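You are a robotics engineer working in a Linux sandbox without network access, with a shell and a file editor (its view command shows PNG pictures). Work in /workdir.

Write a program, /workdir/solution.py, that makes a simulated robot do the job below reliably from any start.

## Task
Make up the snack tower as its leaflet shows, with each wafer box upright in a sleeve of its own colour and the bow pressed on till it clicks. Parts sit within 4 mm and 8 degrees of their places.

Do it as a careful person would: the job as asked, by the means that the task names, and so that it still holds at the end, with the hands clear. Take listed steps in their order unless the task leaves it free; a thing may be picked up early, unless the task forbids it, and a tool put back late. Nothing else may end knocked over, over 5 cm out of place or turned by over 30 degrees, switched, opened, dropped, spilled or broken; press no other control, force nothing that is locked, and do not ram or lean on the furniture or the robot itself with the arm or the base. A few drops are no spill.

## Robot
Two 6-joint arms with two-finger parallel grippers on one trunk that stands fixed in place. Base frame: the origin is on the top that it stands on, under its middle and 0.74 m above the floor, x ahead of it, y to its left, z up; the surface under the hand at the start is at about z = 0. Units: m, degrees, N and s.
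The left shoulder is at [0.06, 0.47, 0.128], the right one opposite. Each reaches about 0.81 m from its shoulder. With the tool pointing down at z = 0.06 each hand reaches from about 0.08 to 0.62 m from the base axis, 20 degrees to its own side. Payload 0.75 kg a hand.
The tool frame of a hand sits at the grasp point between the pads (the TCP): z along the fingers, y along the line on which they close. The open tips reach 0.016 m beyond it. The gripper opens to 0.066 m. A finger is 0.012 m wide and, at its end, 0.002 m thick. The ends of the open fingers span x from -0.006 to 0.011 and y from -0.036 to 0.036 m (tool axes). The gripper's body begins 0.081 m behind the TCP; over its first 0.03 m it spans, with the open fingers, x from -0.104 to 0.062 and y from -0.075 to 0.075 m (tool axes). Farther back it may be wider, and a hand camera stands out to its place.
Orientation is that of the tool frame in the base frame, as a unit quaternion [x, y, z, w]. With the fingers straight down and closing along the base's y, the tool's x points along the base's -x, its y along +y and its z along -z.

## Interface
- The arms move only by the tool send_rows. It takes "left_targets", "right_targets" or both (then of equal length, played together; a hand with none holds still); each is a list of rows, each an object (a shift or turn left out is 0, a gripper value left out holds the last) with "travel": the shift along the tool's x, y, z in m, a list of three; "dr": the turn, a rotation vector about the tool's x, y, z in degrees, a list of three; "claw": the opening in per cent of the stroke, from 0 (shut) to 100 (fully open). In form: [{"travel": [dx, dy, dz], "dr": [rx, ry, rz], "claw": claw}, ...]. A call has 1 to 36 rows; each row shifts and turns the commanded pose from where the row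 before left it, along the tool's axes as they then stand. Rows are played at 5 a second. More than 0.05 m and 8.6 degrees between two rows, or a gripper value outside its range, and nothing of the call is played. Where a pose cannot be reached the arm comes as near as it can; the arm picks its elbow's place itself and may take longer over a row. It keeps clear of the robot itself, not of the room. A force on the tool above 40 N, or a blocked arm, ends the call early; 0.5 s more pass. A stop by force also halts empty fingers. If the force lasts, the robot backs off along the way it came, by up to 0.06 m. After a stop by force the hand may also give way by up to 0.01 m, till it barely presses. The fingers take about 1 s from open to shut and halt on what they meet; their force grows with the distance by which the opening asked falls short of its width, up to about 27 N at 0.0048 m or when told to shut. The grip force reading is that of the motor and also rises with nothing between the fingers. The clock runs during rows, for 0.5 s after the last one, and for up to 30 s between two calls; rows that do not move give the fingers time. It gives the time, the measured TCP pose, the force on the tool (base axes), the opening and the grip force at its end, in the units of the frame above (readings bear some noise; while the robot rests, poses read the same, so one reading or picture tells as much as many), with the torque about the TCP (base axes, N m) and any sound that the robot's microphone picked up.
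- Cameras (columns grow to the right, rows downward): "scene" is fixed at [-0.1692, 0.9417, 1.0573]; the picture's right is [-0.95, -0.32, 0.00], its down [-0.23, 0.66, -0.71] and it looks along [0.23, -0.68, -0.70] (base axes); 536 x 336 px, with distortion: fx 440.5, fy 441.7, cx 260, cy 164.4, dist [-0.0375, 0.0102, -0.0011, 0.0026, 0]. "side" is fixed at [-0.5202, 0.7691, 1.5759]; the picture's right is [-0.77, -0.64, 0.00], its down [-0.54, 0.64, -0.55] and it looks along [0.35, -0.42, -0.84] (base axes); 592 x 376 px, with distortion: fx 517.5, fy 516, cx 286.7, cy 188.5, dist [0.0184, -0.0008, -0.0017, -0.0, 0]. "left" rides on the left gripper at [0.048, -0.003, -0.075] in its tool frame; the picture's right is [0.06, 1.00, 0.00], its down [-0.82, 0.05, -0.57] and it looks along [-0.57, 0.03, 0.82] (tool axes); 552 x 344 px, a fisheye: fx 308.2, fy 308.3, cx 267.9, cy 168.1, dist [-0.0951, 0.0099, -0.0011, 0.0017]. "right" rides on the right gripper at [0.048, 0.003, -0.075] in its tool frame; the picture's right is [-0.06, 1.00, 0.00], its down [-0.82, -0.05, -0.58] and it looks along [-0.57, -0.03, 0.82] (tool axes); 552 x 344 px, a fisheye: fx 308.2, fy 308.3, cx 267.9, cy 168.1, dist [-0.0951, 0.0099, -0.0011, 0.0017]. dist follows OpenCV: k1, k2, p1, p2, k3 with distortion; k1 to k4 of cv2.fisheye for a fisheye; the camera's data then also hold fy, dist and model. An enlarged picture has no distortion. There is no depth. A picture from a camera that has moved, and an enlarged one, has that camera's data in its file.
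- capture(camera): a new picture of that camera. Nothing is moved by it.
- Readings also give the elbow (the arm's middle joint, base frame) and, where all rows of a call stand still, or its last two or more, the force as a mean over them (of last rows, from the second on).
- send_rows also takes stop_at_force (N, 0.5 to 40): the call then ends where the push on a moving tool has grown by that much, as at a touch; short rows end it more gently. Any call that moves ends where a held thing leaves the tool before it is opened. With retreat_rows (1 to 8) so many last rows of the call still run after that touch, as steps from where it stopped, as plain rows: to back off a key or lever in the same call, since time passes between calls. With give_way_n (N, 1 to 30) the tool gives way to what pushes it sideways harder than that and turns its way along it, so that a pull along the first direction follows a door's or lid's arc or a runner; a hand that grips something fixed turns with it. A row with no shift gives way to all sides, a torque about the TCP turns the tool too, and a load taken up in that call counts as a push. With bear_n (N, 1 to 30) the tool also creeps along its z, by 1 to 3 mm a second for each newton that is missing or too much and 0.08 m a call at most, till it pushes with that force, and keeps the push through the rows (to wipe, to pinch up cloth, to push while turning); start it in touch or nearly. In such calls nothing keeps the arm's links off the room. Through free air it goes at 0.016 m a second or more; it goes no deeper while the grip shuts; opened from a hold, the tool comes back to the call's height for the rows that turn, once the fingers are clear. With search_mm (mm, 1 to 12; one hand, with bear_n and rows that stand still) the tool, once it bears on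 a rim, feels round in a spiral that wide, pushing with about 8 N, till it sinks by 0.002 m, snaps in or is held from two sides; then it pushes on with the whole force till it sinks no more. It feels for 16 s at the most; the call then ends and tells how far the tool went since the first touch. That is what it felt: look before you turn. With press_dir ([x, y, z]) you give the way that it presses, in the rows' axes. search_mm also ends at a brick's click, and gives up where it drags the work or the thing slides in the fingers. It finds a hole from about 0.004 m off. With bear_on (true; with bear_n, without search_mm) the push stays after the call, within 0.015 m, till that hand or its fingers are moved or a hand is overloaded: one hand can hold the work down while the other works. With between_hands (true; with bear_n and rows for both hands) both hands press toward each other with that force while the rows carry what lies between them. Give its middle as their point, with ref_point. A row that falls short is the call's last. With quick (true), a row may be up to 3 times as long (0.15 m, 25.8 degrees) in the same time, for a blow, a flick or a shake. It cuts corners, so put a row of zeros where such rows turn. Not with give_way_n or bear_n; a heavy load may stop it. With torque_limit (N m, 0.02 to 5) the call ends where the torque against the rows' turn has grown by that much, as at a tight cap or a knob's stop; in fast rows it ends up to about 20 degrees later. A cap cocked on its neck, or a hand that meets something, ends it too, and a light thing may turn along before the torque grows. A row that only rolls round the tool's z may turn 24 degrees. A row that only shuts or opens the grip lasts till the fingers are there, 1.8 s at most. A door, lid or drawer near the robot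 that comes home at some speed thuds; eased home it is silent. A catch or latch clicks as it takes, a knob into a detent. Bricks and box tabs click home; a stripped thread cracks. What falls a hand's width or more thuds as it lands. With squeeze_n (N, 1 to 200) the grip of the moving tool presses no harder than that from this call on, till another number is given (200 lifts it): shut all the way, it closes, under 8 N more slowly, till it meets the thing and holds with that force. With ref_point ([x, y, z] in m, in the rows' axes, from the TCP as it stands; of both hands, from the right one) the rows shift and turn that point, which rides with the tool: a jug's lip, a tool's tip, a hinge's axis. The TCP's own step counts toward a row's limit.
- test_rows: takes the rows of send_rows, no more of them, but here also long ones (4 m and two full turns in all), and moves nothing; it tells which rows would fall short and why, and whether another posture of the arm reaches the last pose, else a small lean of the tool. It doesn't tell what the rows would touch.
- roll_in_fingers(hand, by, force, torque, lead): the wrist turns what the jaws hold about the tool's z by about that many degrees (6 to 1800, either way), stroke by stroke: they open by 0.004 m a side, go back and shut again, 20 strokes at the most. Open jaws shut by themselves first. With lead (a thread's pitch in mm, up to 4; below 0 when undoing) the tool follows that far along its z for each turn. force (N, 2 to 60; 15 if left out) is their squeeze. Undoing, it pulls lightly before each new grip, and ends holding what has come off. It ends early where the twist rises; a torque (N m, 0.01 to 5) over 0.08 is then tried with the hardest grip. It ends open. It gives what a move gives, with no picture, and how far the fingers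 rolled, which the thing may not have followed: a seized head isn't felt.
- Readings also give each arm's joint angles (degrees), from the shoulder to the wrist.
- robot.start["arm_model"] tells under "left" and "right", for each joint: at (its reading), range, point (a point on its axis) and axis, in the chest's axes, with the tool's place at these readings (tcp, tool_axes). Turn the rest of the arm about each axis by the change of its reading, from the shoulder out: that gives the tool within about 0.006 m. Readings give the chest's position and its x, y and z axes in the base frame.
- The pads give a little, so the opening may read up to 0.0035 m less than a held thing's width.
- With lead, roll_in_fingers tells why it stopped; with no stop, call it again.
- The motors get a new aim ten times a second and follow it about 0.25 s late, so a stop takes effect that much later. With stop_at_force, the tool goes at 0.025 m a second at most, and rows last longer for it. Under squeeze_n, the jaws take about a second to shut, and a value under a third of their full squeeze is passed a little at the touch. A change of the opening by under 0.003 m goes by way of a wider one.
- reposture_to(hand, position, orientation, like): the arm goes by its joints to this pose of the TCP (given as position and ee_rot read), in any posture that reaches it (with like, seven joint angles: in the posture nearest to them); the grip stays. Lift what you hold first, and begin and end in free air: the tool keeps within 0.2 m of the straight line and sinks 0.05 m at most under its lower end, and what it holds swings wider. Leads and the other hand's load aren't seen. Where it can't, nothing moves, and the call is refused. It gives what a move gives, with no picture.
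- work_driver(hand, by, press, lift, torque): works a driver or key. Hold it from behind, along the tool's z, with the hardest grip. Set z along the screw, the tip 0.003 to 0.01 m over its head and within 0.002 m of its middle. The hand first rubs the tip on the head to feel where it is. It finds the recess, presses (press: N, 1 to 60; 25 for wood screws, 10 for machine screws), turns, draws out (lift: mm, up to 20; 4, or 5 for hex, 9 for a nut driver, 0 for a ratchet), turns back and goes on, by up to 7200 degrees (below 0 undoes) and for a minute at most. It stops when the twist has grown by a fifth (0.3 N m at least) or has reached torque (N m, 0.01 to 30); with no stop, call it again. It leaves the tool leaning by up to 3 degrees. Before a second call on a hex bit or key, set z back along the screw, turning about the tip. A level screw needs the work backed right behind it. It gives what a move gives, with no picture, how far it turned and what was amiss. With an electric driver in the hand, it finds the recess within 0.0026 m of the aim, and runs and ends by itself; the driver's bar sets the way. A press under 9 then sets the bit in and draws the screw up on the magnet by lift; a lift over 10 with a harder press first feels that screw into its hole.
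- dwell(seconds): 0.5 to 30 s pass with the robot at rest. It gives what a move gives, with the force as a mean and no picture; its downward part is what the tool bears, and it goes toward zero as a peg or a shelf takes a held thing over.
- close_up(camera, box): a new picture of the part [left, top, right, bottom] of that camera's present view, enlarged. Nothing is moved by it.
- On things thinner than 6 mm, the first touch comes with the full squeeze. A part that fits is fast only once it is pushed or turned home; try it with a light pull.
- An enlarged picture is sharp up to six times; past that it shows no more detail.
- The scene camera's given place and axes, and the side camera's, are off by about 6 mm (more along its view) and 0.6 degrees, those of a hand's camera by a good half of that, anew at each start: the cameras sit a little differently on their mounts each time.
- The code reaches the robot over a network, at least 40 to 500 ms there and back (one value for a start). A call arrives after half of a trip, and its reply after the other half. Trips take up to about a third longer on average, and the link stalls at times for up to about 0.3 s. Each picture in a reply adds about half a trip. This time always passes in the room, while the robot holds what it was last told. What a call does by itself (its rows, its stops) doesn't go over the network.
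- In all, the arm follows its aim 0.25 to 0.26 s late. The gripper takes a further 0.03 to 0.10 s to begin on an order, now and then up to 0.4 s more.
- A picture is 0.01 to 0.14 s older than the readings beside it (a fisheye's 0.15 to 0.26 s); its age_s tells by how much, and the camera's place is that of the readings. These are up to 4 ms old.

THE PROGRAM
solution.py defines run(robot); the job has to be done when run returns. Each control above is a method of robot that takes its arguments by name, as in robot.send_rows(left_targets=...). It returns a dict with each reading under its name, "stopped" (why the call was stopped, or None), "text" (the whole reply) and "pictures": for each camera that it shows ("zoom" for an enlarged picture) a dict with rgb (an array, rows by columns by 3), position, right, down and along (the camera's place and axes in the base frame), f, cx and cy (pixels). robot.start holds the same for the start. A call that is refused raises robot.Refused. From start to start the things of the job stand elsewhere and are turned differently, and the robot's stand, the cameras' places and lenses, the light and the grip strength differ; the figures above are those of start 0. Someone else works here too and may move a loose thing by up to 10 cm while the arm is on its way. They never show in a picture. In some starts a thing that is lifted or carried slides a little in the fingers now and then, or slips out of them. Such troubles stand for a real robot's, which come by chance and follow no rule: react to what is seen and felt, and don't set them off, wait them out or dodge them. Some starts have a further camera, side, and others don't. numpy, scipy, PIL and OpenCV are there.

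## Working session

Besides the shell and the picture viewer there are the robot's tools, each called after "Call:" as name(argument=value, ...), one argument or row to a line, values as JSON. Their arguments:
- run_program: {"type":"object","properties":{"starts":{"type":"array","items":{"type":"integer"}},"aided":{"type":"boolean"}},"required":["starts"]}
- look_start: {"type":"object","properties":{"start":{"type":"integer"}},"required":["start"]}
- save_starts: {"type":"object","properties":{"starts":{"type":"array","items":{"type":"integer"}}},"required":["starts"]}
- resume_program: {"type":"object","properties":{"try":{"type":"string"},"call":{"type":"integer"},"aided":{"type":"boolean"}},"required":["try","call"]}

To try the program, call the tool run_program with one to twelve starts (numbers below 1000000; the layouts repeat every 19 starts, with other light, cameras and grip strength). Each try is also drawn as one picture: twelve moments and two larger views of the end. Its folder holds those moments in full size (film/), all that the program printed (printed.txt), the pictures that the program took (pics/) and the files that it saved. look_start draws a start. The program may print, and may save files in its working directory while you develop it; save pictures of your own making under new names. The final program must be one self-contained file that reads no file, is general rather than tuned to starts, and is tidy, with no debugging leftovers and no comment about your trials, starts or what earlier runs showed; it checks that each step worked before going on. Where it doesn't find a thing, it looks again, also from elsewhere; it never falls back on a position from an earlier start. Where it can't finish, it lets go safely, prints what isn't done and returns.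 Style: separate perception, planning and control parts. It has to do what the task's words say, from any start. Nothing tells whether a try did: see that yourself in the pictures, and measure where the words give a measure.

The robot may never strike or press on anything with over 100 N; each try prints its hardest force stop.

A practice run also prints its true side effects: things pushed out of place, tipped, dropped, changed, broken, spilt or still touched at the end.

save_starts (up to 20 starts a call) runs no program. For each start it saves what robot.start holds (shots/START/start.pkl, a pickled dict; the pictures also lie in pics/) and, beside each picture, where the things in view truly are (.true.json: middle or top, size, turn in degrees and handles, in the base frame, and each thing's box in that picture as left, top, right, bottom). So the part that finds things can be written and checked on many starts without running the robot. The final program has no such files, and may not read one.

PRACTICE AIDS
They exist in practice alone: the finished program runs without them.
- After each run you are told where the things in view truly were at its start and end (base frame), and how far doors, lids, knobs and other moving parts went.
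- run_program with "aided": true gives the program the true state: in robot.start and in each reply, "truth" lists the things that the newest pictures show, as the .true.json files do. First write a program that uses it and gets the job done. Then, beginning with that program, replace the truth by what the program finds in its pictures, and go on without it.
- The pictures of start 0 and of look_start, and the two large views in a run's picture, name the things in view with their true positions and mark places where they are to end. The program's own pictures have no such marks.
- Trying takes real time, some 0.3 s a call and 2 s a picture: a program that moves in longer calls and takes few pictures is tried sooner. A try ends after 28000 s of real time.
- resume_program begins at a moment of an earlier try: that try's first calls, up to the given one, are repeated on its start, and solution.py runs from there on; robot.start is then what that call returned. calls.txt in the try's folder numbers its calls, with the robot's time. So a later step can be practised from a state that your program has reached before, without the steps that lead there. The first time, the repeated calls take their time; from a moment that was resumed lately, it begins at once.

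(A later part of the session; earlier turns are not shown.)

```bash
cd /workdir; cat src/f_finding.py src/h_arm.py
```

```text
# ======================================================================
# Perception: finding the things on the table
# ======================================================================

TABLE_X, TABLE_Y = np.arange(-0.14, 0.68, 0.008), np.arange(-0.56, 0.56, 0.008)


@dataclass(eq=False)
class Thing:
    shape: Shape
    pose: np.ndarray
    inspected: bool = False

    @property
    def solids(self):
        return self.shape.at(self.pose)

    @property
    def lying(self):
        return self.pose[2, 2] < 0.8

    @property
    def middle(self):
        return apply(self.pose, [0, 0, (self.shape.bottom + self.shape.top) / 2])


def solids_of(things):
    return [solid for thing in things for solid in thing.solids]


def distance_from(solids, points):
    return np.min([solid.distance(points) for solid in solids] or [np.ones(len(points))], axis=0)


def match(shape, T, views):
    """How well the shape's colours show at a pose, from -1 to 1; 0 where nothing of it is seen."""
    gain, area = coverage(shape, T[None], views)
    return gain[0] / (area[0] + 1e-4)


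def open_match(thing, views, others):
    """Like match, but only for those faces that no other thing hides."""
    points, normals = apply(thing.pose, thing.shape.points), thing.shape.normals @ thing.pose[:3, :3].T
    solids, gain, area = thing.solids + solids_of(other for other in others if other is not thing), 0.0, 1e-4
    for view in views:
        rays = unit(points - view.eye)
        shows = cast(solids, view.eye, rays)[0] > np.linalg.norm(points - view.eye, axis=1) - 0.002
        evidence = view.evidence[(*view.index(view.project(points)), thing.shape.colours)]
        weighted = shows * np.maximum(-(rays * normals).sum(1), 0) * evidence
        gain, area = gain + weighted.sum(), area + np.abs(weighted).sum()
    return gain / area


def votes(colour, points, views):
    """For each point, how far the views agree that it has this colour."""
    total, count = np.zeros(len(points)), 0.7
    for view in views:
        evidence = np.float32(view.evidence[(*view.index(view.project(points)), colour)])
        total, count = total + evidence, count + np.abs(evidence)
    return total / count


def seeds(colour, views):
    """Places on the table where something of this colour may be, the likeliest first."""
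    points = grid(TABLE_X, TABLE_Y, [0.012, 0.04])
    score = votes(colour, points, views).reshape(len(TABLE_X), len(TABLE_Y), 2)
    score = ndimage.gaussian_filter(np.maximum(score + 0.1, 0), (1.3, 1.3, 0))
    peaks = (score == ndimage.maximum_filter(score, (4, 4, 3))) & (score > 0.04)
    return points[peaks.ravel()][np.argsort(-score[peaks])][:30]


def rough_poses(shape, seed, views):
    """For each way in which the shape can rest, its best pose near a seed."""
    shifts = np.arange(-2, 3) * 0.009
    for R in shape.rests:
        period = shape.period if R[2, 2] > 0.99 else 2 * np.pi if shape is BOW else np.pi
        steps = grid(shifts, shifts, [0], [0], [0], np.arange(0, period + 1e-6, 16 * DEG))
        centred = seed[:2] - R[:2, 2] * (shape.bottom + shape.top) / 2
        T = best_of(shape, nudged_many(shape.resting(R, centred, BOARD_TOP / 2), steps), views)
        yield climb(shape, T, views, doubt(0.005, 8, 0.003, 0 if R[2, 2] > 0.99 else 5))[0]


def refit(thing, views, others, height=0.002):
    """Fits a thing that is roughly known; one that stands upright is kept so, and near its height."""
    near = [other for other in others if norm(other.middle - thing.middle) < 0.2 and other.shape not in (BOARD, LEAFLET)]
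    upright = thing.pose[2, 2] > 0.998
    spread = doubt(0.005, 8, height, 0.4) if upright else doubt(0.005, 8, 0.002, 5)
    return fit_edges(shape_edges(thing.shape, solids_of(near)), thing.pose, views, spread, (6, 4, 2),
                     levelled(thing.pose) if upright else None)


def nearest_views(views, point):
    return sorted((view for view in views if view.shows(point)), key=lambda view: norm(view.eye - point))[:8]


def confirm(thing, views, others, height=0.002):
    """The thing as the views show it near its known pose, or None if they do not."""
    others = [other for other in others if other is not thing]
    turn_shows = thing.shape.period > 0 or thing.lying
    starts = [thing.pose] + [climb(thing.shape, thing.pose, views, doubt(shift, turn * turn_shows, 0, 0), 7, 80)[0]
                             for shift, turn in ((0.003, 4), (0.008, 12))]
    fit = max((refit(replace(thing, pose=T), views, others, height) for T in starts), key=lambda fit: fit.quality)
    seen = replace(thing, pose=fit.pose)
    return seen if fit.quality > 0.3 and fit.quality + 0.4 * open_match(seen, views, others) > 0.55 else None


def find_parts(shape, count, views, known):
    """Up to `count` more things of this shape; what they cover is taken out of the views' evidence."""
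    found, tried = [], np.empty((0, 3))
    for _ in range(count + 6):
        fresh = [seed for seed in seeds(shape.colour, views) if distance_from(solids_of(known + found), seed) > 0.002
                 and np.all(np.linalg.norm(tried - seed, axis=1) > 0.02)] if len(found) < count else []
        if not fresh:
            break
        showing = nearest_views(views, fresh[0])
        fits = [refit(Thing(shape, T), showing, known + found) for T in rough_poses(shape, fresh[0], showing)]
        fit = max(fits, key=lambda fit: fit.quality * coverage(shape, fit.pose[None], showing)[0][0])
        if len(showing) > 1 and fit.quality > 0.33 and match(shape, fit.pose, showing) > 0.3:
            found.append(Thing(shape, fit.pose))
            for view in views:
                view.explain(found[-1].solids)
        else:
            tried = np.vstack([tried, fresh[0]])
    return found


def print_balance(thing, views):
    """From 1, where the white print lies toward the upper end of the thing's pose, to -1 for the other end."""
    if thing.shape is TUBE:
        angle, z = grid(np.arange(36) * 10 * DEG, np.linspace(0.002, 0.011, 7)).T
        normals = np.c_[np.cos(angle), np.sin(angle), 0 * z]
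        points = 0.011 * normals + np.outer(z, UP)
    else:
        points = grid([-0.008, 0.008], np.linspace(-0.017, 0.017, 18), np.linspace(0.02, 0.038, 12))
        normals = points * [1 / 0.008, 0, 0]
    totals = np.zeros(2)
    for view in views:
        lightness = view.lab[..., 0]
        strokes = cv2.morphologyEx(lightness, cv2.MORPH_TOPHAT, np.ones((9, 9), np.uint8)) / (lightness + 20)
        ends = [apply(thing.pose, points * [1, 1, sign]) for sign in (1, -1)]
        facing = (unit(view.eye - ends[0]) * (normals @ thing.pose[:3, :3].T)).sum(1)
        weight = np.maximum(facing - 0.3, 0) * view.shows(ends[0]) * view.shows(ends[1])
        totals += [weight @ np.maximum(strokes[view.index(view.project(end))] - 0.03, 0) for end in ends]
    return (totals[0] - totals[1]) / (totals.sum() + 0.3)


def peg_turn(base, views):
    """The base looks the same every 120 degrees but for its square peg; gives the pose in which that fits too."""
    def quality(T):
        edges = shape_edges(PEG, BASE.at(T))
        return sum(fit_edges(edges, T, [view], doubt(0.002, 0.5), (4, 2)).quality for view in views)

    return max((base @ pose(R=rot_z(k * 120 * DEG)) for k in range(3)), key=quality)


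def level_ground(views, board, standing):
    """Spots on the board and the table near it: x, y, z and the radius of the level ground around each."""
    xs, ys = np.arange(-0.32, 0.33, 0.01), np.arange(-0.48, 0.49, 0.01)
    local = grid(xs, ys, [0])
    on_board = np.all(np.abs(local[:, :2]) < PLANK.half[:2], axis=1)
    local[on_board, 2] = BOARD_TOP
    points = apply(board.pose, local)
    bare = np.where(on_board, votes(WOOD, points, views), votes(GREY, points, views)) > 0
    bare |= distance_from(solids_of(standing), points + UP * 0.02) < 0.02
    bare &= (distance_from(HOLDERS, local + UP * 0.005) > 0.005) & (points[:, 0] > 0)
    radius = sum(ndimage.distance_transform_edt(np.pad((bare & side).reshape(len(xs), -1), 1))[1:-1, 1:-1]
                 for side in (on_board, ~on_board)).ravel() * 0.01 - 0.005
    return np.c_[points, radius][radius > 0.02]


def held_edges(shape, around_it):
    """A source of edges for fit_edges, without those that other solids hide or back with the same colour."""
    alike = [replace(solid, half=solid.half + 0.004, wall=0.0) for solid in around_it if solid.colour == shape.colour]
    hiding = [replace(solid, half=solid.half + 0.002 * (solid.colour == RED)) for solid in around_it
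              if shape.colour == PURPLE and solid.colour in (RED, PINK)]

    def edges(view, T):
        points, directions, colours = shape_edges(shape, hiding)(view, T)
        backed = np.isfinite([solid.hit(view.eye, unit(points - view.eye)) for solid in alike]).any(0)
        keep = ~(backed & (colours == shape.colour).any(1) & (colours == ANY).any(1))
        return points[keep], directions[keep], colours[keep]
    return edges


def find_held(shape, slip, views, around_it, spread):
    """How a held part has shifted in the fingers; all is given in the tool's axes.

    It is first looked for within the spread of its last slip, and then ever farther along and round the pads.
    """
    edges = held_edges(shape, around_it)
    best = fit_edges(edges, slip, views, spread, (10, 6, 3, 2))
    for size, enough in ((1, 0.7), (3, 0.45)):
        if best.quality < enough:
            wide = np.maximum(spread, size * np.array([0.004, 0, 0.004, 0, 6 * DEG, 0]))
            start = climb(shape, slip, views, wide, rounds=8 + size, count=100 * size)[0]
            fit = fit_edges(edges, start, views, wide, (10, 6, 3, 2), slip)
            best = fit if fit.quality > best.quality + 0.1 else best
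    return best


def find_board(views, base):
    x, y = base.pose[:2, 3]
    poses = level_poses(x + np.arange(-0.16, 0.16, 0.02), y + np.arange(-0.16, 0.16, 0.02), 0, np.radians([-10, 0, 10]))
    T, _ = climb(BOARD, best_of(BOARD, poses, views[::2]), views[::2], doubt(0.012, 4, 0, 0))
    return fit_edges(shape_edges(Shape("plank", [PLANK])), T, views, doubt(0.02, 4, 1e-4, 0.01), (12, 6, 3))


def find_leaflet(views):
    poses = level_poses(np.arange(0.3, 0.75, 0.015), np.arange(-0.3, 0.3, 0.015), 0, np.radians([-15, 0, 15]))
    T, _ = climb(LEAFLET, best_of(LEAFLET, poses, views), views, doubt(0.008, 5, 0, 0), rounds=10)
    face = Shape("card", [block(ANY, (0.3, 0.42), -0.002, 0, (0.15, 0)).moved(CARD), DRAWINGS[0]])
    return fit_edges(shape_edges(face), T, views, doubt(0.01, 3, 1e-4, 0.01), (6, 3))


# ======================================================================
# Control: one arm, with its sag and the play in its joints
# ======================================================================

FRICTION = np.radians([0.25, 0.9, 0.6, 0.25, 0.25, 0.25])
AT_REST = np.radians([0.05, 0.07, 0.08, 0.15, 0.12, 0.35])
LEFT_ALONE = np.radians([0.17, 0.14, 0.14, 0.22, 0.15, 0.4])
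STILL = {"travel": [0.0, 0.0, 0.0]}


def rows_along(poses):
    """Rows that take the commanded pose through these poses."""
    steps = [inverse(a) @ b for a, b in zip(poses, poses[1:])]
    return [{"travel": T[:3, 3].tolist(), "dr": np.degrees(rot_log(T[:3, :3])).tolist()} for T in steps]


class Arm:
    """Moves one arm. Paths are given in true joint angles; `aim` is what the robot was last told."""

    def __init__(self, robot, side, sounds):
        self.robot, self.side, self.sounds = robot, side, sounds
        self.take(robot.start)
        self.eye = HandEye(side, inverse(tool_pose(side, self.read)) @ camera_pose(robot.start["pictures"][side]))
        self.aim, self.trim, self.load = self.read, np.zeros((2, 6)), None

    def take(self, reply):
        """Keeps the readings; the TCP's position reads finer than the joint angles and refines them."""
        mirror = -SIDES[self.side]
        q = np.radians(reply[f"{self.side}_joint angles"])[[0, 1, 3, 4, 5, 6]] * [mirror, 1, 1, mirror, 1, mirror]
        at = tool_pose(self.side, q)[:3, 3]
        J = np.array([tool_pose(self.side, q + d)[:3, 3] - at for d in 1e-5 * np.eye(6)]).T / 1e-5
        self.read = q + J.T @ np.linalg.solve(J @ J.T + 0.1 ** 2 * np.eye(3), reply[f"{self.side}_position"] - at)
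        self.opening = reply[f"{self.side}_gripper_width"]
        self.sounds.add(str(reply.get("heard")))

    @property
    def clicked(self):
        return any("snap" in sound or "click" in sound for sound in self.sounds)

    @property
    def joints(self):
        return self.read + self.eye.offsets

    @property
    def tool(self):
        return tool_pose(self.side, self.joints)

    def lead(self, q, way):
        """How far the aim must lie from the joints for them to stand at q, arriving in the given directions."""
        reach = np.hypot(*(arm_points(self.side, q)[1] - shoulder(self.side))[:2])
        sag = np.radians([0, 2.9 * reach, 0.35, 0, 0, 0])
        return way * FRICTION - sag + self.trim[0] * (1 - way) / 2 + self.trim[1] * (1 + way) / 2

    def send(self, rows, **options):
        try:
            reply = self.robot.send_rows(**{f"{self.side}_targets": rows}, **options)
        except self.robot.Refused as refusal:
            raise Trouble(f"the {self.side} arm refused a move: {refusal}") from refusal
        self.take(reply)
        if reply["stopped"]:
            self.aim = self.read
            raise Trouble(f"the {self.side} arm stopped: {reply['stopped']}")

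    def follow(self, path, free=True):
        """Goes through a list of joint angles; in free air it learns from where the joints come to rest."""
        aims, last = [self.aim], self.read
        for q in np.array(path) - self.eye.offsets:
            way = np.sign(q - last) * (np.abs(q - last) > (AT_REST if free else LEFT_ALONE))
            last = np.where(way, q, last)
            aims += joint_steps(self.side, aims[-1], last + self.lead(last, way), 0.048, 8.3 * DEG)
        rows = rows_along([tool_pose(self.side, aim) for aim in aims]) + [STILL] * (2 if len(aims) > 4 else 1)
        for first in range(0, len(rows), 36):
            self.send(rows[first:first + 36])
        self.aim = aims[-1]
        error = self.aim - self.read - self.lead(self.read, way)
        if free and np.abs(error).max() < 2 * DEG:
            self.trim = np.clip(self.trim + error * (0.1 * np.abs(way) + 0.35 * np.array([way < 0, way > 0])), -DEG, DEG)

    def relax(self):
        """Takes back the push on whatever the hand has met."""
        self.follow([self.joints], free=False)

    def settle(self, goal, tip=(0, 0, 0), tolerance=0.001, tries=8):
        """Repeats small moves till a point of the tool lies over its place."""
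        for attempt in range(tries):
            miss = apply(self.tool, tip) - apply(goal, tip)
            if norm(miss[:2]) < tolerance and abs(miss[2]) < 0.0025 and norm(step_between(self.tool, goal)[3:]) < DEG:
                return
            if attempt > 1 and norm(miss) > 0.01:
                self.rise(0.03)
                raise Trouble(f"the {self.side} hand is held up")
            self.follow(straight(self.side, self.tool, goal))

    def lower(self, height, step, beyond=0.0, lag=0.0045):
        """Goes straight down to a height step by step, till it is there, clicks or is held up; gives what is left."""
        start = self.tool
        depth = start[2, 3] - height + beyond
        self.sounds.clear()
        for down in np.linspace(0, depth, int(abs(depth) / step) + 2)[1:]:
            self.follow([joints_for(self.side, shifted(start, -UP * down))], free=False)
            if self.clicked or self.tool[2, 3] - (start[2, 3] - down) > lag:
                break
        return self.tool[2, 3] - height

    def rise(self, height):
        """Goes straight up, by that height or as far as it reaches."""
        path = straight(self.side, self.tool, shifted(self.tool, UP * height), 0.008)
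        self.follow([q for q in path if q[2] > LOWEST[2] - 6 * DEG] or [self.joints], free=False)

    def set_fingers(self, opening, **options):
        self.send([{**STILL, "claw": float(100 * min(1, opening / STROKE))}, STILL], **options)

    def synchronise(self, q):
        """Goes to q by a call that also sets the robot's own aim, which a stop leaves unknown."""
        T = tool_pose(self.side, q)
        try:
            self.take(self.robot.reposture_to(hand=self.side, position=T[:3, 3].tolist(),
                                              orientation=Rotation.from_matrix(T[:3, :3]).as_quat().tolist()))
        except self.robot.Refused:
            return
        self.aim, self.trim = q, np.zeros((2, 6))

    def shoot(self):
        reply = self.robot.capture(camera=self.side)
        self.sounds.add(str(reply.get("heard")))
        return Shot(reply["pictures"][self.side], self.read, self.opening)

    def look(self):
        return self.eye.view(self.shoot())

    @property
    def solids(self):
        return arm_solids(self.side, self.joints, self.opening)
```

```bash
cd /workdir; cat src/g_planning.py
```

```text
# ======================================================================
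# Planning: clearances, routes, viewpoints and grasps
# ======================================================================

PAD = np.array([0.004, 0.0, 0.006])
SIGHT_LINE = rot_y(-18 * DEG)
LONGEST_REACH = 0.59


class Room:
    """The solids that an arm has to keep clear of, besides the table."""

    def __init__(self, solids):
        self.solids = solids + ROBOT_STAND
        self.low, self.high = np.array([(s.corners.min(0), s.corners.max(0)) for s in self.solids]).transpose(1, 0, 2)

    def gap(self, points, margins, enough=0.03):
        """The least room that the points have beyond their margins; more than `enough` is not told apart."""
        reach = (margins + enough)[:, None]
        least = min(enough, (points[:, 2] - margins).min())
        inside = np.all((points + reach > self.low[:, None]) & (points - reach < self.high[:, None]), axis=2)
        for index in np.flatnonzero(inside.any(1)):
            near = inside[index]
            least = min(least, (self.solids[index].distance(points[near]) - margins[near]).min())
        return least

    def clearance(self, side, q, opening, load=None):
        """The room round an arm at the joints q; load holds points of a held thing in the tool's axes."""
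        elbow, wrist, R = arm_points(side, q)
        tool = pose(wrist + R[:, 2] * HAND, R)
        fingers, hand = apply(tool, finger_points(opening)), apply(tool, HAND_POINTS)
        groups = [(fingers, 0.001), (hand, 0.008), (np.linspace(wrist, (elbow + wrist) / 2, 5), 0.04)]
        if load is not None:
            groups.append((apply(tool, load), 0.001))
        gap = self.gap(*joined([(points, np.full(len(points), margin)) for points, margin in groups]))
        return min(gap, foot_gap(side, fingers), foot_gap(side, hand) + 0.004)

    def in_sight(self, eye, points):
        """Which of the points nothing hides from the eye."""
        return cast(self.solids, eye, unit(points - eye))[0] > np.linalg.norm(points - eye, axis=1) - 0.002


def resting_place(side):
    return pose([0.25, 0.45 * SIDES[side], 0.3], pointing_down())


def strain(q):
    """A cost for joint angles near their limits; infinite beyond them."""
    if not within_limits(q):
        return np.inf
    return float(np.sum(np.maximum(0, 1 - np.minimum(q - LOWEST, HIGHEST - q) / (25 * DEG)) ** 2))


def raised(side, T, height):
    """The pose lifted to at least this height, and drawn toward the shoulder as far as that needs."""
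    T = shifted(T, UP * max(0, height - T[2, 3]))
    wrist = T[:3, 3] - T[:3, 2] * HAND - shoulder(side)
    reach = np.sqrt(max(0.01, LONGEST_REACH ** 2 - wrist[2] ** 2))
    return shifted(T, np.r_[wrist[:2] * min(0, reach / norm(wrist[:2]) - 1), 0])


def straight(side, A, B, length=0.02):
    """Joint angles along the straight line from one pose to another."""
    step = step_between(A, B)
    count = int(np.ceil(max(norm(step[:3]) / length, norm(step[3:]) / (4 * DEG), 1)))
    return [joints_for(side, nudged(A, step * share)) for share in np.arange(1, count + 1) / count]


def joint_steps(side, a, b, length=0.04, turn=7 * DEG):
    """Even steps from joints a to joints b, each short enough for one row."""
    probes = [tool_pose(side, q) for q in np.linspace(a, b, 7)]
    steps = [step_between(A, B) for A, B in zip(probes, probes[1:])]
    count = max(np.abs(b - a).max() / (1.5 * turn), *(6 * max(norm(s[:3]) / length, norm(s[3:]) / turn) for s in steps))
    return list(np.linspace(a, b, int(count) + 2)[1:])


def route(side, q, goal, room, opening, load=None):
    """A short path to a tool pose that keeps its distance and crosses the table high up; None if there is none."""
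    ends = np.array([q, joints_for(side, goal)])
    tools = [tool_pose(side, end) for end in ends]
    needs = [min(0.008, room.clearance(side, end, opening, load) - 0.002) for end in ends]

    def safe(joints):
        at = tool_pose(side, joints)[:2, 3]
        need = min(0.02, *(least + 0.2 * norm(at - T[:2, 3]) for least, T in zip(needs, tools)))
        return room.clearance(side, joints, opening, load) > need

    random = np.random.default_rng(0)
    stops = [joints_for(side, raised(side, T, T[2, 3] + rise)) for T in tools for rise in np.arange(0.03, 0.26, 0.04)]
    stops += [end + random.normal([0, -0.25, 0, 0, 0, 0], 0.2) * size for end in ends for size in np.linspace(0.3, 1.3, 30)]
    rest = joints_for(side, resting_place(side))
    stops += [end + (rest - end) * random.uniform(0, 1, 6) for end in ends for _ in range(15)] + [rest]
    nodes = np.array([*ends, *(stop for stop in stops if within_limits(stop) and safe(stop))])
    poses = np.array([tool_pose(side, node) for node in nodes])
    lowest = np.array([apply(T, finger_points(opening) if load is None else load)[:, 2].min() for T in poses])
    low = np.clip((0.13 - np.minimum.outer(lowest, lowest)) / 0.04, 0, 1)
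    cost = (cdist(poses[:, :3, 3], poses[:, :3, 3]) + 0.1 * cdist(nodes, nodes) + 0.02
            + 5 * low * cdist(poses[:, :2, 3], poses[:, :2, 3]))
    checked = {}
    for _ in range(400):
        after, chain = dijkstra(cost, indices=1, return_predecessors=True)[1], [0]
        while chain[-1] > -1 and chain[-1] != 1:
            chain.append(after[chain[-1]])
        if chain[-1] < 0:
            break
        legs = list(zip(chain, chain[1:]))
        for a, b in legs:
            if (a, b) not in checked:
                checked[a, b] = all(map(safe, random.permutation(joint_steps(side, nodes[a], nodes[b], 0.015))))
            if not checked[a, b]:
                cost[a, b] = cost[b, a] = np.inf
                break
        else:
            return [step for a, b in legs for step in joint_steps(side, nodes[a], nodes[b])]
    return None


def sighting_pose(mount, target, distance, elevation, azimuth, roll):
    """The tool pose at which the camera sees the target just above the fingertips, looking along azimuth."""
    R = pointing_down(azimuth, elevation - 90 * DEG) @ rot_z(roll)
    return pose(target - R[:, 2] * distance - R @ SIGHT_LINE.T @ mount[:3, 3], R @ SIGHT_LINE.T)


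def viewpoints(camera, q, groups, room, distances, elevations, avoid):
    """Tool poses that aim the camera at the first group of points and show all groups, the best first.

    They look from another side than the eyes in `avoid`.
    """
    side, target, points, options = camera.side, groups[0].mean(0), np.concatenate(groups), []
    cuts = np.cumsum([len(group) for group in groups])[:-1]
    for distance, elevation, azimuth in grid(distances, np.radians(elevations), np.arange(0, 360, 22.5) * DEG):
        toward = rot_z(azimuth) @ rot_y(elevation)[:, 0]
        poses = [sighting_pose(camera.mount, target, distance, elevation, azimuth, roll * DEG) for roll in range(0, 360, 45)]
        poses = [(T, joints) for T in poses for joints in [joints_for(side, T)] if within_limits(joints)]
        in_sight = room.in_sight(target - toward * distance, points) if poses else None
        nearness = max([unit(target - eye) @ toward for eye in avoid], default=0)
        for T, joints in poses:
            shown = np.prod([part.mean() + 0.01 for part in np.split(in_sight & camera.shows(T, points), cuts)])
            effort = strain(joints) + 0.4 * np.abs(joints - q).max() + 0.5 * abs(joints[3])
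            options.append((effort - 3 * np.log(shown) + 6 * max(0, nearness - 0.5) + 10 * distance, T, joints))
    options.sort(key=lambda option: option[0])
    return (T for _, T, joints in options if room.clearance(side, joints, STROKE) > 0.022)


def outlook(camera, q, points, need, room, random):
    """A tool pose from which the camera shows the points that need it most, and how well it shows each."""
    side, options = camera.side, []
    chance = need * (np.linalg.norm(points - shoulder(side), axis=1) < 0.65)
    for target in random.choice(points, 250, p=chance / chance.sum()):
        angles = random.uniform([50 * DEG, -np.pi, -np.pi], [85 * DEG, np.pi, np.pi])
        T = sighting_pose(camera.mount, target, random.uniform(0.27, 0.38), *angles)
        joints = joints_for(side, T)
        if within_limits(joints):
            distance = np.linalg.norm(points - apply(T, camera.mount[:3, 3]), axis=1)
            shown = camera.shows(T, points) * np.minimum(1, 0.36 / distance) ** 3
            options.append((need @ shown / (3 + strain(joints) + 0.3 * np.abs(joints - q).max()), T, joints, shown))
    for _, T, joints, shown in sorted(options, key=lambda option: -option[0]):
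        if room.clearance(side, joints, STROKE) > 0.02:
            return T, shown
    return None, np.zeros(len(points))


@dataclass(eq=False)
class Grip:
    """A way to hold a part: the tool's pose in the part's axes, and the width between the pads (0 for a push)."""

    tool: np.ndarray
    width: float
    cost: float

    @property
    def opening(self):
        return min(STROKE, self.width + 0.016)

    @property
    def release(self):
        return self.width + 0.008


def grips(width, spin, heights, leans, cost=0.0, shyness=(0,)):
    """Grips across the part's axis; a shy one stays that far short, so that the fingertips clear the table."""
    found = []
    for height, lean, shy in grid(heights, np.radians(leans), shyness):
        R = pointing_down(spin * DEG, lean)
        awkward = min(lean ** 2, 0.7 + 10 * abs(height))
        found.append(Grip(pose(UP * height - R @ (PAD + UP * shy), R), width, cost + awkward + 100 * shy))
    return found


def pushes(shape):
    """Places for the fingertips behind either end of a lying part, with the back of a finger toward it."""
    return [Grip(pose(UP * height - R @ [0.0045, 0, 0.013], R), 0.0, 0.0)
            for height, spin, flip in grid([shape.bottom - 0.026, shape.top + 0.026], range(0, 180, 10), [90, -90])
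            for R in [rot_z(spin * DEG) @ rot_x(flip * DEG)]]


@dataclass
class Grips:
    """The grips with which a part is fitted to the tower, stood up from lying, laid elsewhere, and pushed."""

    fitting: list
    standing: list = ()
    laying: list = ()
    pushing: list = ()


STEEP, SQUARE, SHY = (-65, -55, -45, 45, 55, 65), (-120, -90, -65, 65, 90, 120), (0, 0.003, 0.006)
ALONG = np.array([-1, -0.5, 0, 0.5, 1])
BOX_GRIPS = Grips(grips(0.016, 90, [0.0345], [-4, 4, 11]) + grips(0.044, 0, [0.0345], [-14, -7, 0, 8, 16], 0.3),
                  grips(0.016, 90, [0.03, 0.015], STEEP) + grips(0.044, 0, [0.03, 0.015], STEEP, 0, SHY),
                  grips(0.016, 90, 0.032 * ALONG, SQUARE) + grips(0.044, 0, 0.032 * ALONG, SQUARE, 0, SHY),
                  pushes(GREEN_BOX))
GRIPS = {
    GREEN_BOX: BOX_GRIPS,
    ORANGE_BOX: BOX_GRIPS,
    TUBE: Grips(grips(0.022, 0, [0.027], [-18, -9, 0, 9, 17], 0, (0, 0.004)),
                grips(0.022, 0, [0.022, 0.01], STEEP, 0, SHY),
                grips(0.022, 0, 0.024 * ALONG, SQUARE, 0, SHY), pushes(TUBE)),
    TIER: Grips(grips(0.0278, 0, [0.048], [-27, -18, -9, 0, 9, 18, 27])),
    BOW: Grips(grips(0.04, 0, [0.03], [-24, -16, -8, 0, 8, 16, 24]),
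               grips(0.04, 0, [0.03], STEEP), grips(0.04, 0, [0.03], SQUARE)),
}


@dataclass
class Move:
    """One arm takes a thing, which it regards as standing at `start`, and puts it at `goal`."""

    side: str
    thing: Thing
    grip: Grip
    start: np.ndarray
    goal: np.ndarray
    cost: float


def turns(shape, T):
    """The poses in which the shape looks the same as at T, with its upper end kept."""
    if not shape.period and abs(T[2, 2]) < 0.9:
        T = T @ pose(R=rot_z(heading(T[2, :2])))
    return [T @ pose(R=rot_z(angle)) for angle in np.arange(0, 2 * np.pi - 1e-6, shape.period or 15 * DEG)]


def best_hold(side, grip, poses, room, opening, rises, least):
    """Of these poses of a part, the one at which the arm has it easiest in this grip; with the cost.

    The arm must also reach the pose raised by each of `rises`, and have `least` room at the first.
    """
    options = []
    for T in poses:
        tool = T @ grip.tool
        if abs(tool[2, 1]) < 0.4 and tool[2, 2] < -0.3:
            joints = [joints_for(side, shifted(tool, UP * rise)) for rise in rises]
            cost = max(map(strain, joints)) + 1.5 * (1 + tool[2, 2]) + 8 * tool[2, 1] ** 2 + 0.2 * abs(joints[0][3])
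            options.append((cost, T, joints[0]))
    best = np.inf, None
    for cost, T, joints in sorted(options, key=lambda option: option[0]):
        if cost >= best[0]:
            break
        gap = room.clearance(side, joints, opening)
        if gap > least and cost + 2 * np.exp(-gap / 0.005) < best[0]:
            best = cost + 2 * np.exp(-gap / 0.005), T
    return best


def pick_options(thing, choice, room, least):
    """All moves that get hold of the thing with one of the chosen grips; their goals are still open."""
    holds = [(side, grip, *best_hold(side, grip, turns(thing.shape, thing.pose), room, grip.opening, (0, 0.04), least))
             for side in SIDES for grip in choice]
    return sorted((Move(side, thing, grip, T, None, cost + grip.cost) for side, grip, cost, T in holds if T is not None),
                  key=lambda move: move.cost)


def completed(picks, goals, room, rises, least):
    """The cheapest way to end one of the picks at one of the goal poses, or None."""
    best, known = None, {}
    for pick in picks:
        if best and pick.cost >= best.cost:
            break
        key = pick.side, pick.grip
        if key not in known:
            poses = [T for goal in goals for T in turns(pick.thing.shape, goal)]
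            known[key] = best_hold(pick.side, pick.grip, poses, room, pick.grip.release, rises, least)
        cost, T = known[key]
        if T is not None and (best is None or pick.cost + cost < best.cost):
            best = replace(pick, goal=T, cost=pick.cost + cost)
    return best


def passable(move, others):
    """Whether the arm finds a way to carry the thing past the others and the other arm at rest."""
    idle = next(side for side in SIDES if side != move.side)
    room = Room(solids_of(others) + arm_solids(idle, joints_for(idle, resting_place(idle)), STROKE))
    start, goal = (shifted(T @ move.grip.tool, UP * 0.03) for T in (move.start, move.goal))
    load = apply(inverse(move.grip.tool), np.concatenate([move.thing.shape.corners, move.thing.shape.points]))
    return route(move.side, joints_for(move.side, start), goal, room, move.grip.width, load) is not None


def plan_fitting(loose, seats, rises, things, least):
    """The best move that takes one of the loose things straight to one of the seats, or None."""
    room = Room(solids_of(things))
    picks = [move for thing in loose for move in pick_options(thing, GRIPS[thing.shape].fitting, room, least)]
    return completed(sorted(picks, key=lambda move: move.cost), seats, room, rises, least)


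def good_spots(thing, room, ground, radius, sides, reach):
    """Some roomy spots near the thing that lie within `reach` of one of the shoulders; the best first."""
    spots = ground[ground[:, 3] > radius, :3]
    free = distance_from(room.solids, spots + UP * 0.06)
    far = np.min([np.linalg.norm(spots - shoulder(side), axis=1) for side in sides], axis=0)
    cost = np.linalg.norm(spots - thing.middle, axis=1) + 5 * np.maximum(0, far - reach) + 6 * np.maximum(0, 0.1 - free)
    chosen = []
    for index in np.argsort(cost):
        apart = all(norm(spots[index] - other) > 0.05 for other in chosen)
        if len(chosen) < 8 and apart and free[index] > max(0.05, radius + 0.01):
            chosen.append(spots[index])
    return chosen


def plan_standing(thing, seats, rises, things, ground, least):
    """A move that stands the thing on a spot from which it can then be fitted, or failing that on any spot."""
    others = [other for other in things if other is not thing]
    room, shape, fallback = Room(solids_of(others)), thing.shape, None
    picks = pick_options(thing, [*GRIPS[shape].fitting, *GRIPS[shape].standing], Room(solids_of(things)), least)
    onward = [side for side in SIDES
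              if completed([Move(side, thing, grip, None, None, 0) for grip in GRIPS[shape].fitting], seats, room, rises, least)]
    if not picks or not onward:
        return None
    for spot in (good_spots(thing, room, ground, 0.03, onward, 0.5)
                 + good_spots(thing, room, ground, 0.03, [picks[0].side], 0.42)):
        goals = [shape.resting(rot_z(yaw), spot[:2], spot[2]) for yaw in np.arange(0, shape.period or 0.1, 22.5 * DEG)]
        move = completed(picks, goals, room, (0, 0.03), 0.008)
        if move and passable(move, others):
            stood = Thing(shape, move.goal)
            if plan_fitting([stood], seats, rises, others + [stood], least):
                return move
            fallback = fallback or move
    return fallback if thing.lying else None


def plan_laying(thing, things, ground, least):
    """A move that lays a lying thing where there is room to stand it up, its upper end away from the shoulder."""
    others = [other for other in things if other is not thing]
    room, shape = Room(solids_of(others)), thing.shape
    picks = pick_options(thing, GRIPS[shape].laying, Room(solids_of(things)), least)
    for spot in good_spots(thing, room, ground, 0.052, [picks[0].side], 0.42) if picks else []:
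        away = heading(spot - shoulder(picks[0].side))
        goals = [shape.resting(rot_z(away - heading(R[:, 2]) + turn) @ R, spot[:2], spot[2])
                 for R in shape.rests[1:] for turn in np.radians([-90, -60, -30, 0, 30, 60, 90])]
        move = completed(picks, goals, room, (0.001, 0.03), 0)
        if move:
            laid = Thing(shape, move.goal)
            onward = pick_options(laid, GRIPS[shape].standing, Room(solids_of(others + [laid])), least)
            if onward and onward[0].cost < 3.5 and passable(move, others):
                return move
    return None


def plan_pushing(thing, things, ground, least):
    """A push that slides a lying thing along its length to where the fingers can get round it, or None."""
    others = [other for other in things if other is not thing]
    room, shape, choice = Room(solids_of(others)), thing.shape, GRIPS[thing.shape]
    for push in pick_options(thing, choice.pushing, Room(solids_of(things)), least)[:12]:
        along = -np.sign(push.grip.tool[2, 3]) * unit(push.start[:3, 2] * [1, 1, 0])
        for length in (0.04, 0.06, 0.08, 0.1):
            pushed = Thing(shape, shifted(push.start, along * length))
            points = apply(pushed.pose, np.concatenate([shape.corners, shape.points])) + UP * 0.004
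            if (room.gap(points, np.zeros(len(points))) < 0 or cdist([pushed.middle], ground[:, :3]).min() > 0.075
                    or best_hold(push.side, push.grip, [pushed.pose], room, push.grip.opening, (0, 0.03), least)[1] is None):
                break
            if len(pick_options(pushed, choice.standing + choice.laying, Room(solids_of(others + [pushed])), 0)) > 7:
                return replace(push, goal=pushed.pose)
    return None


def plan_setting_down(side, thing, grip, origin, things, ground):
    """A pose on the ground for a thing that is in the fingers: where it stood, or else nearby; or None."""
    room, shape = Room(solids_of(things)), thing.shape
    choices = [turns(shape, origin)]
    for R in shape.rests:
        radius = np.linalg.norm((shape.corners @ R.T)[:, :2], axis=1).max() + 0.003
        choices += [[T for yaw in np.arange(0, 360, 22.5) * DEG
                     for T in turns(shape, shape.resting(rot_z(yaw) @ R, spot[:2], spot[2]))]
                    for spot in good_spots(thing, room, ground, radius, [side], 0.42)]
    places = (best_hold(side, grip, poses, room, grip.release, (0.001, 0.03), -0.002)[1] for poses in choices)
    return next((place for place in places if place is not None), None)
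```

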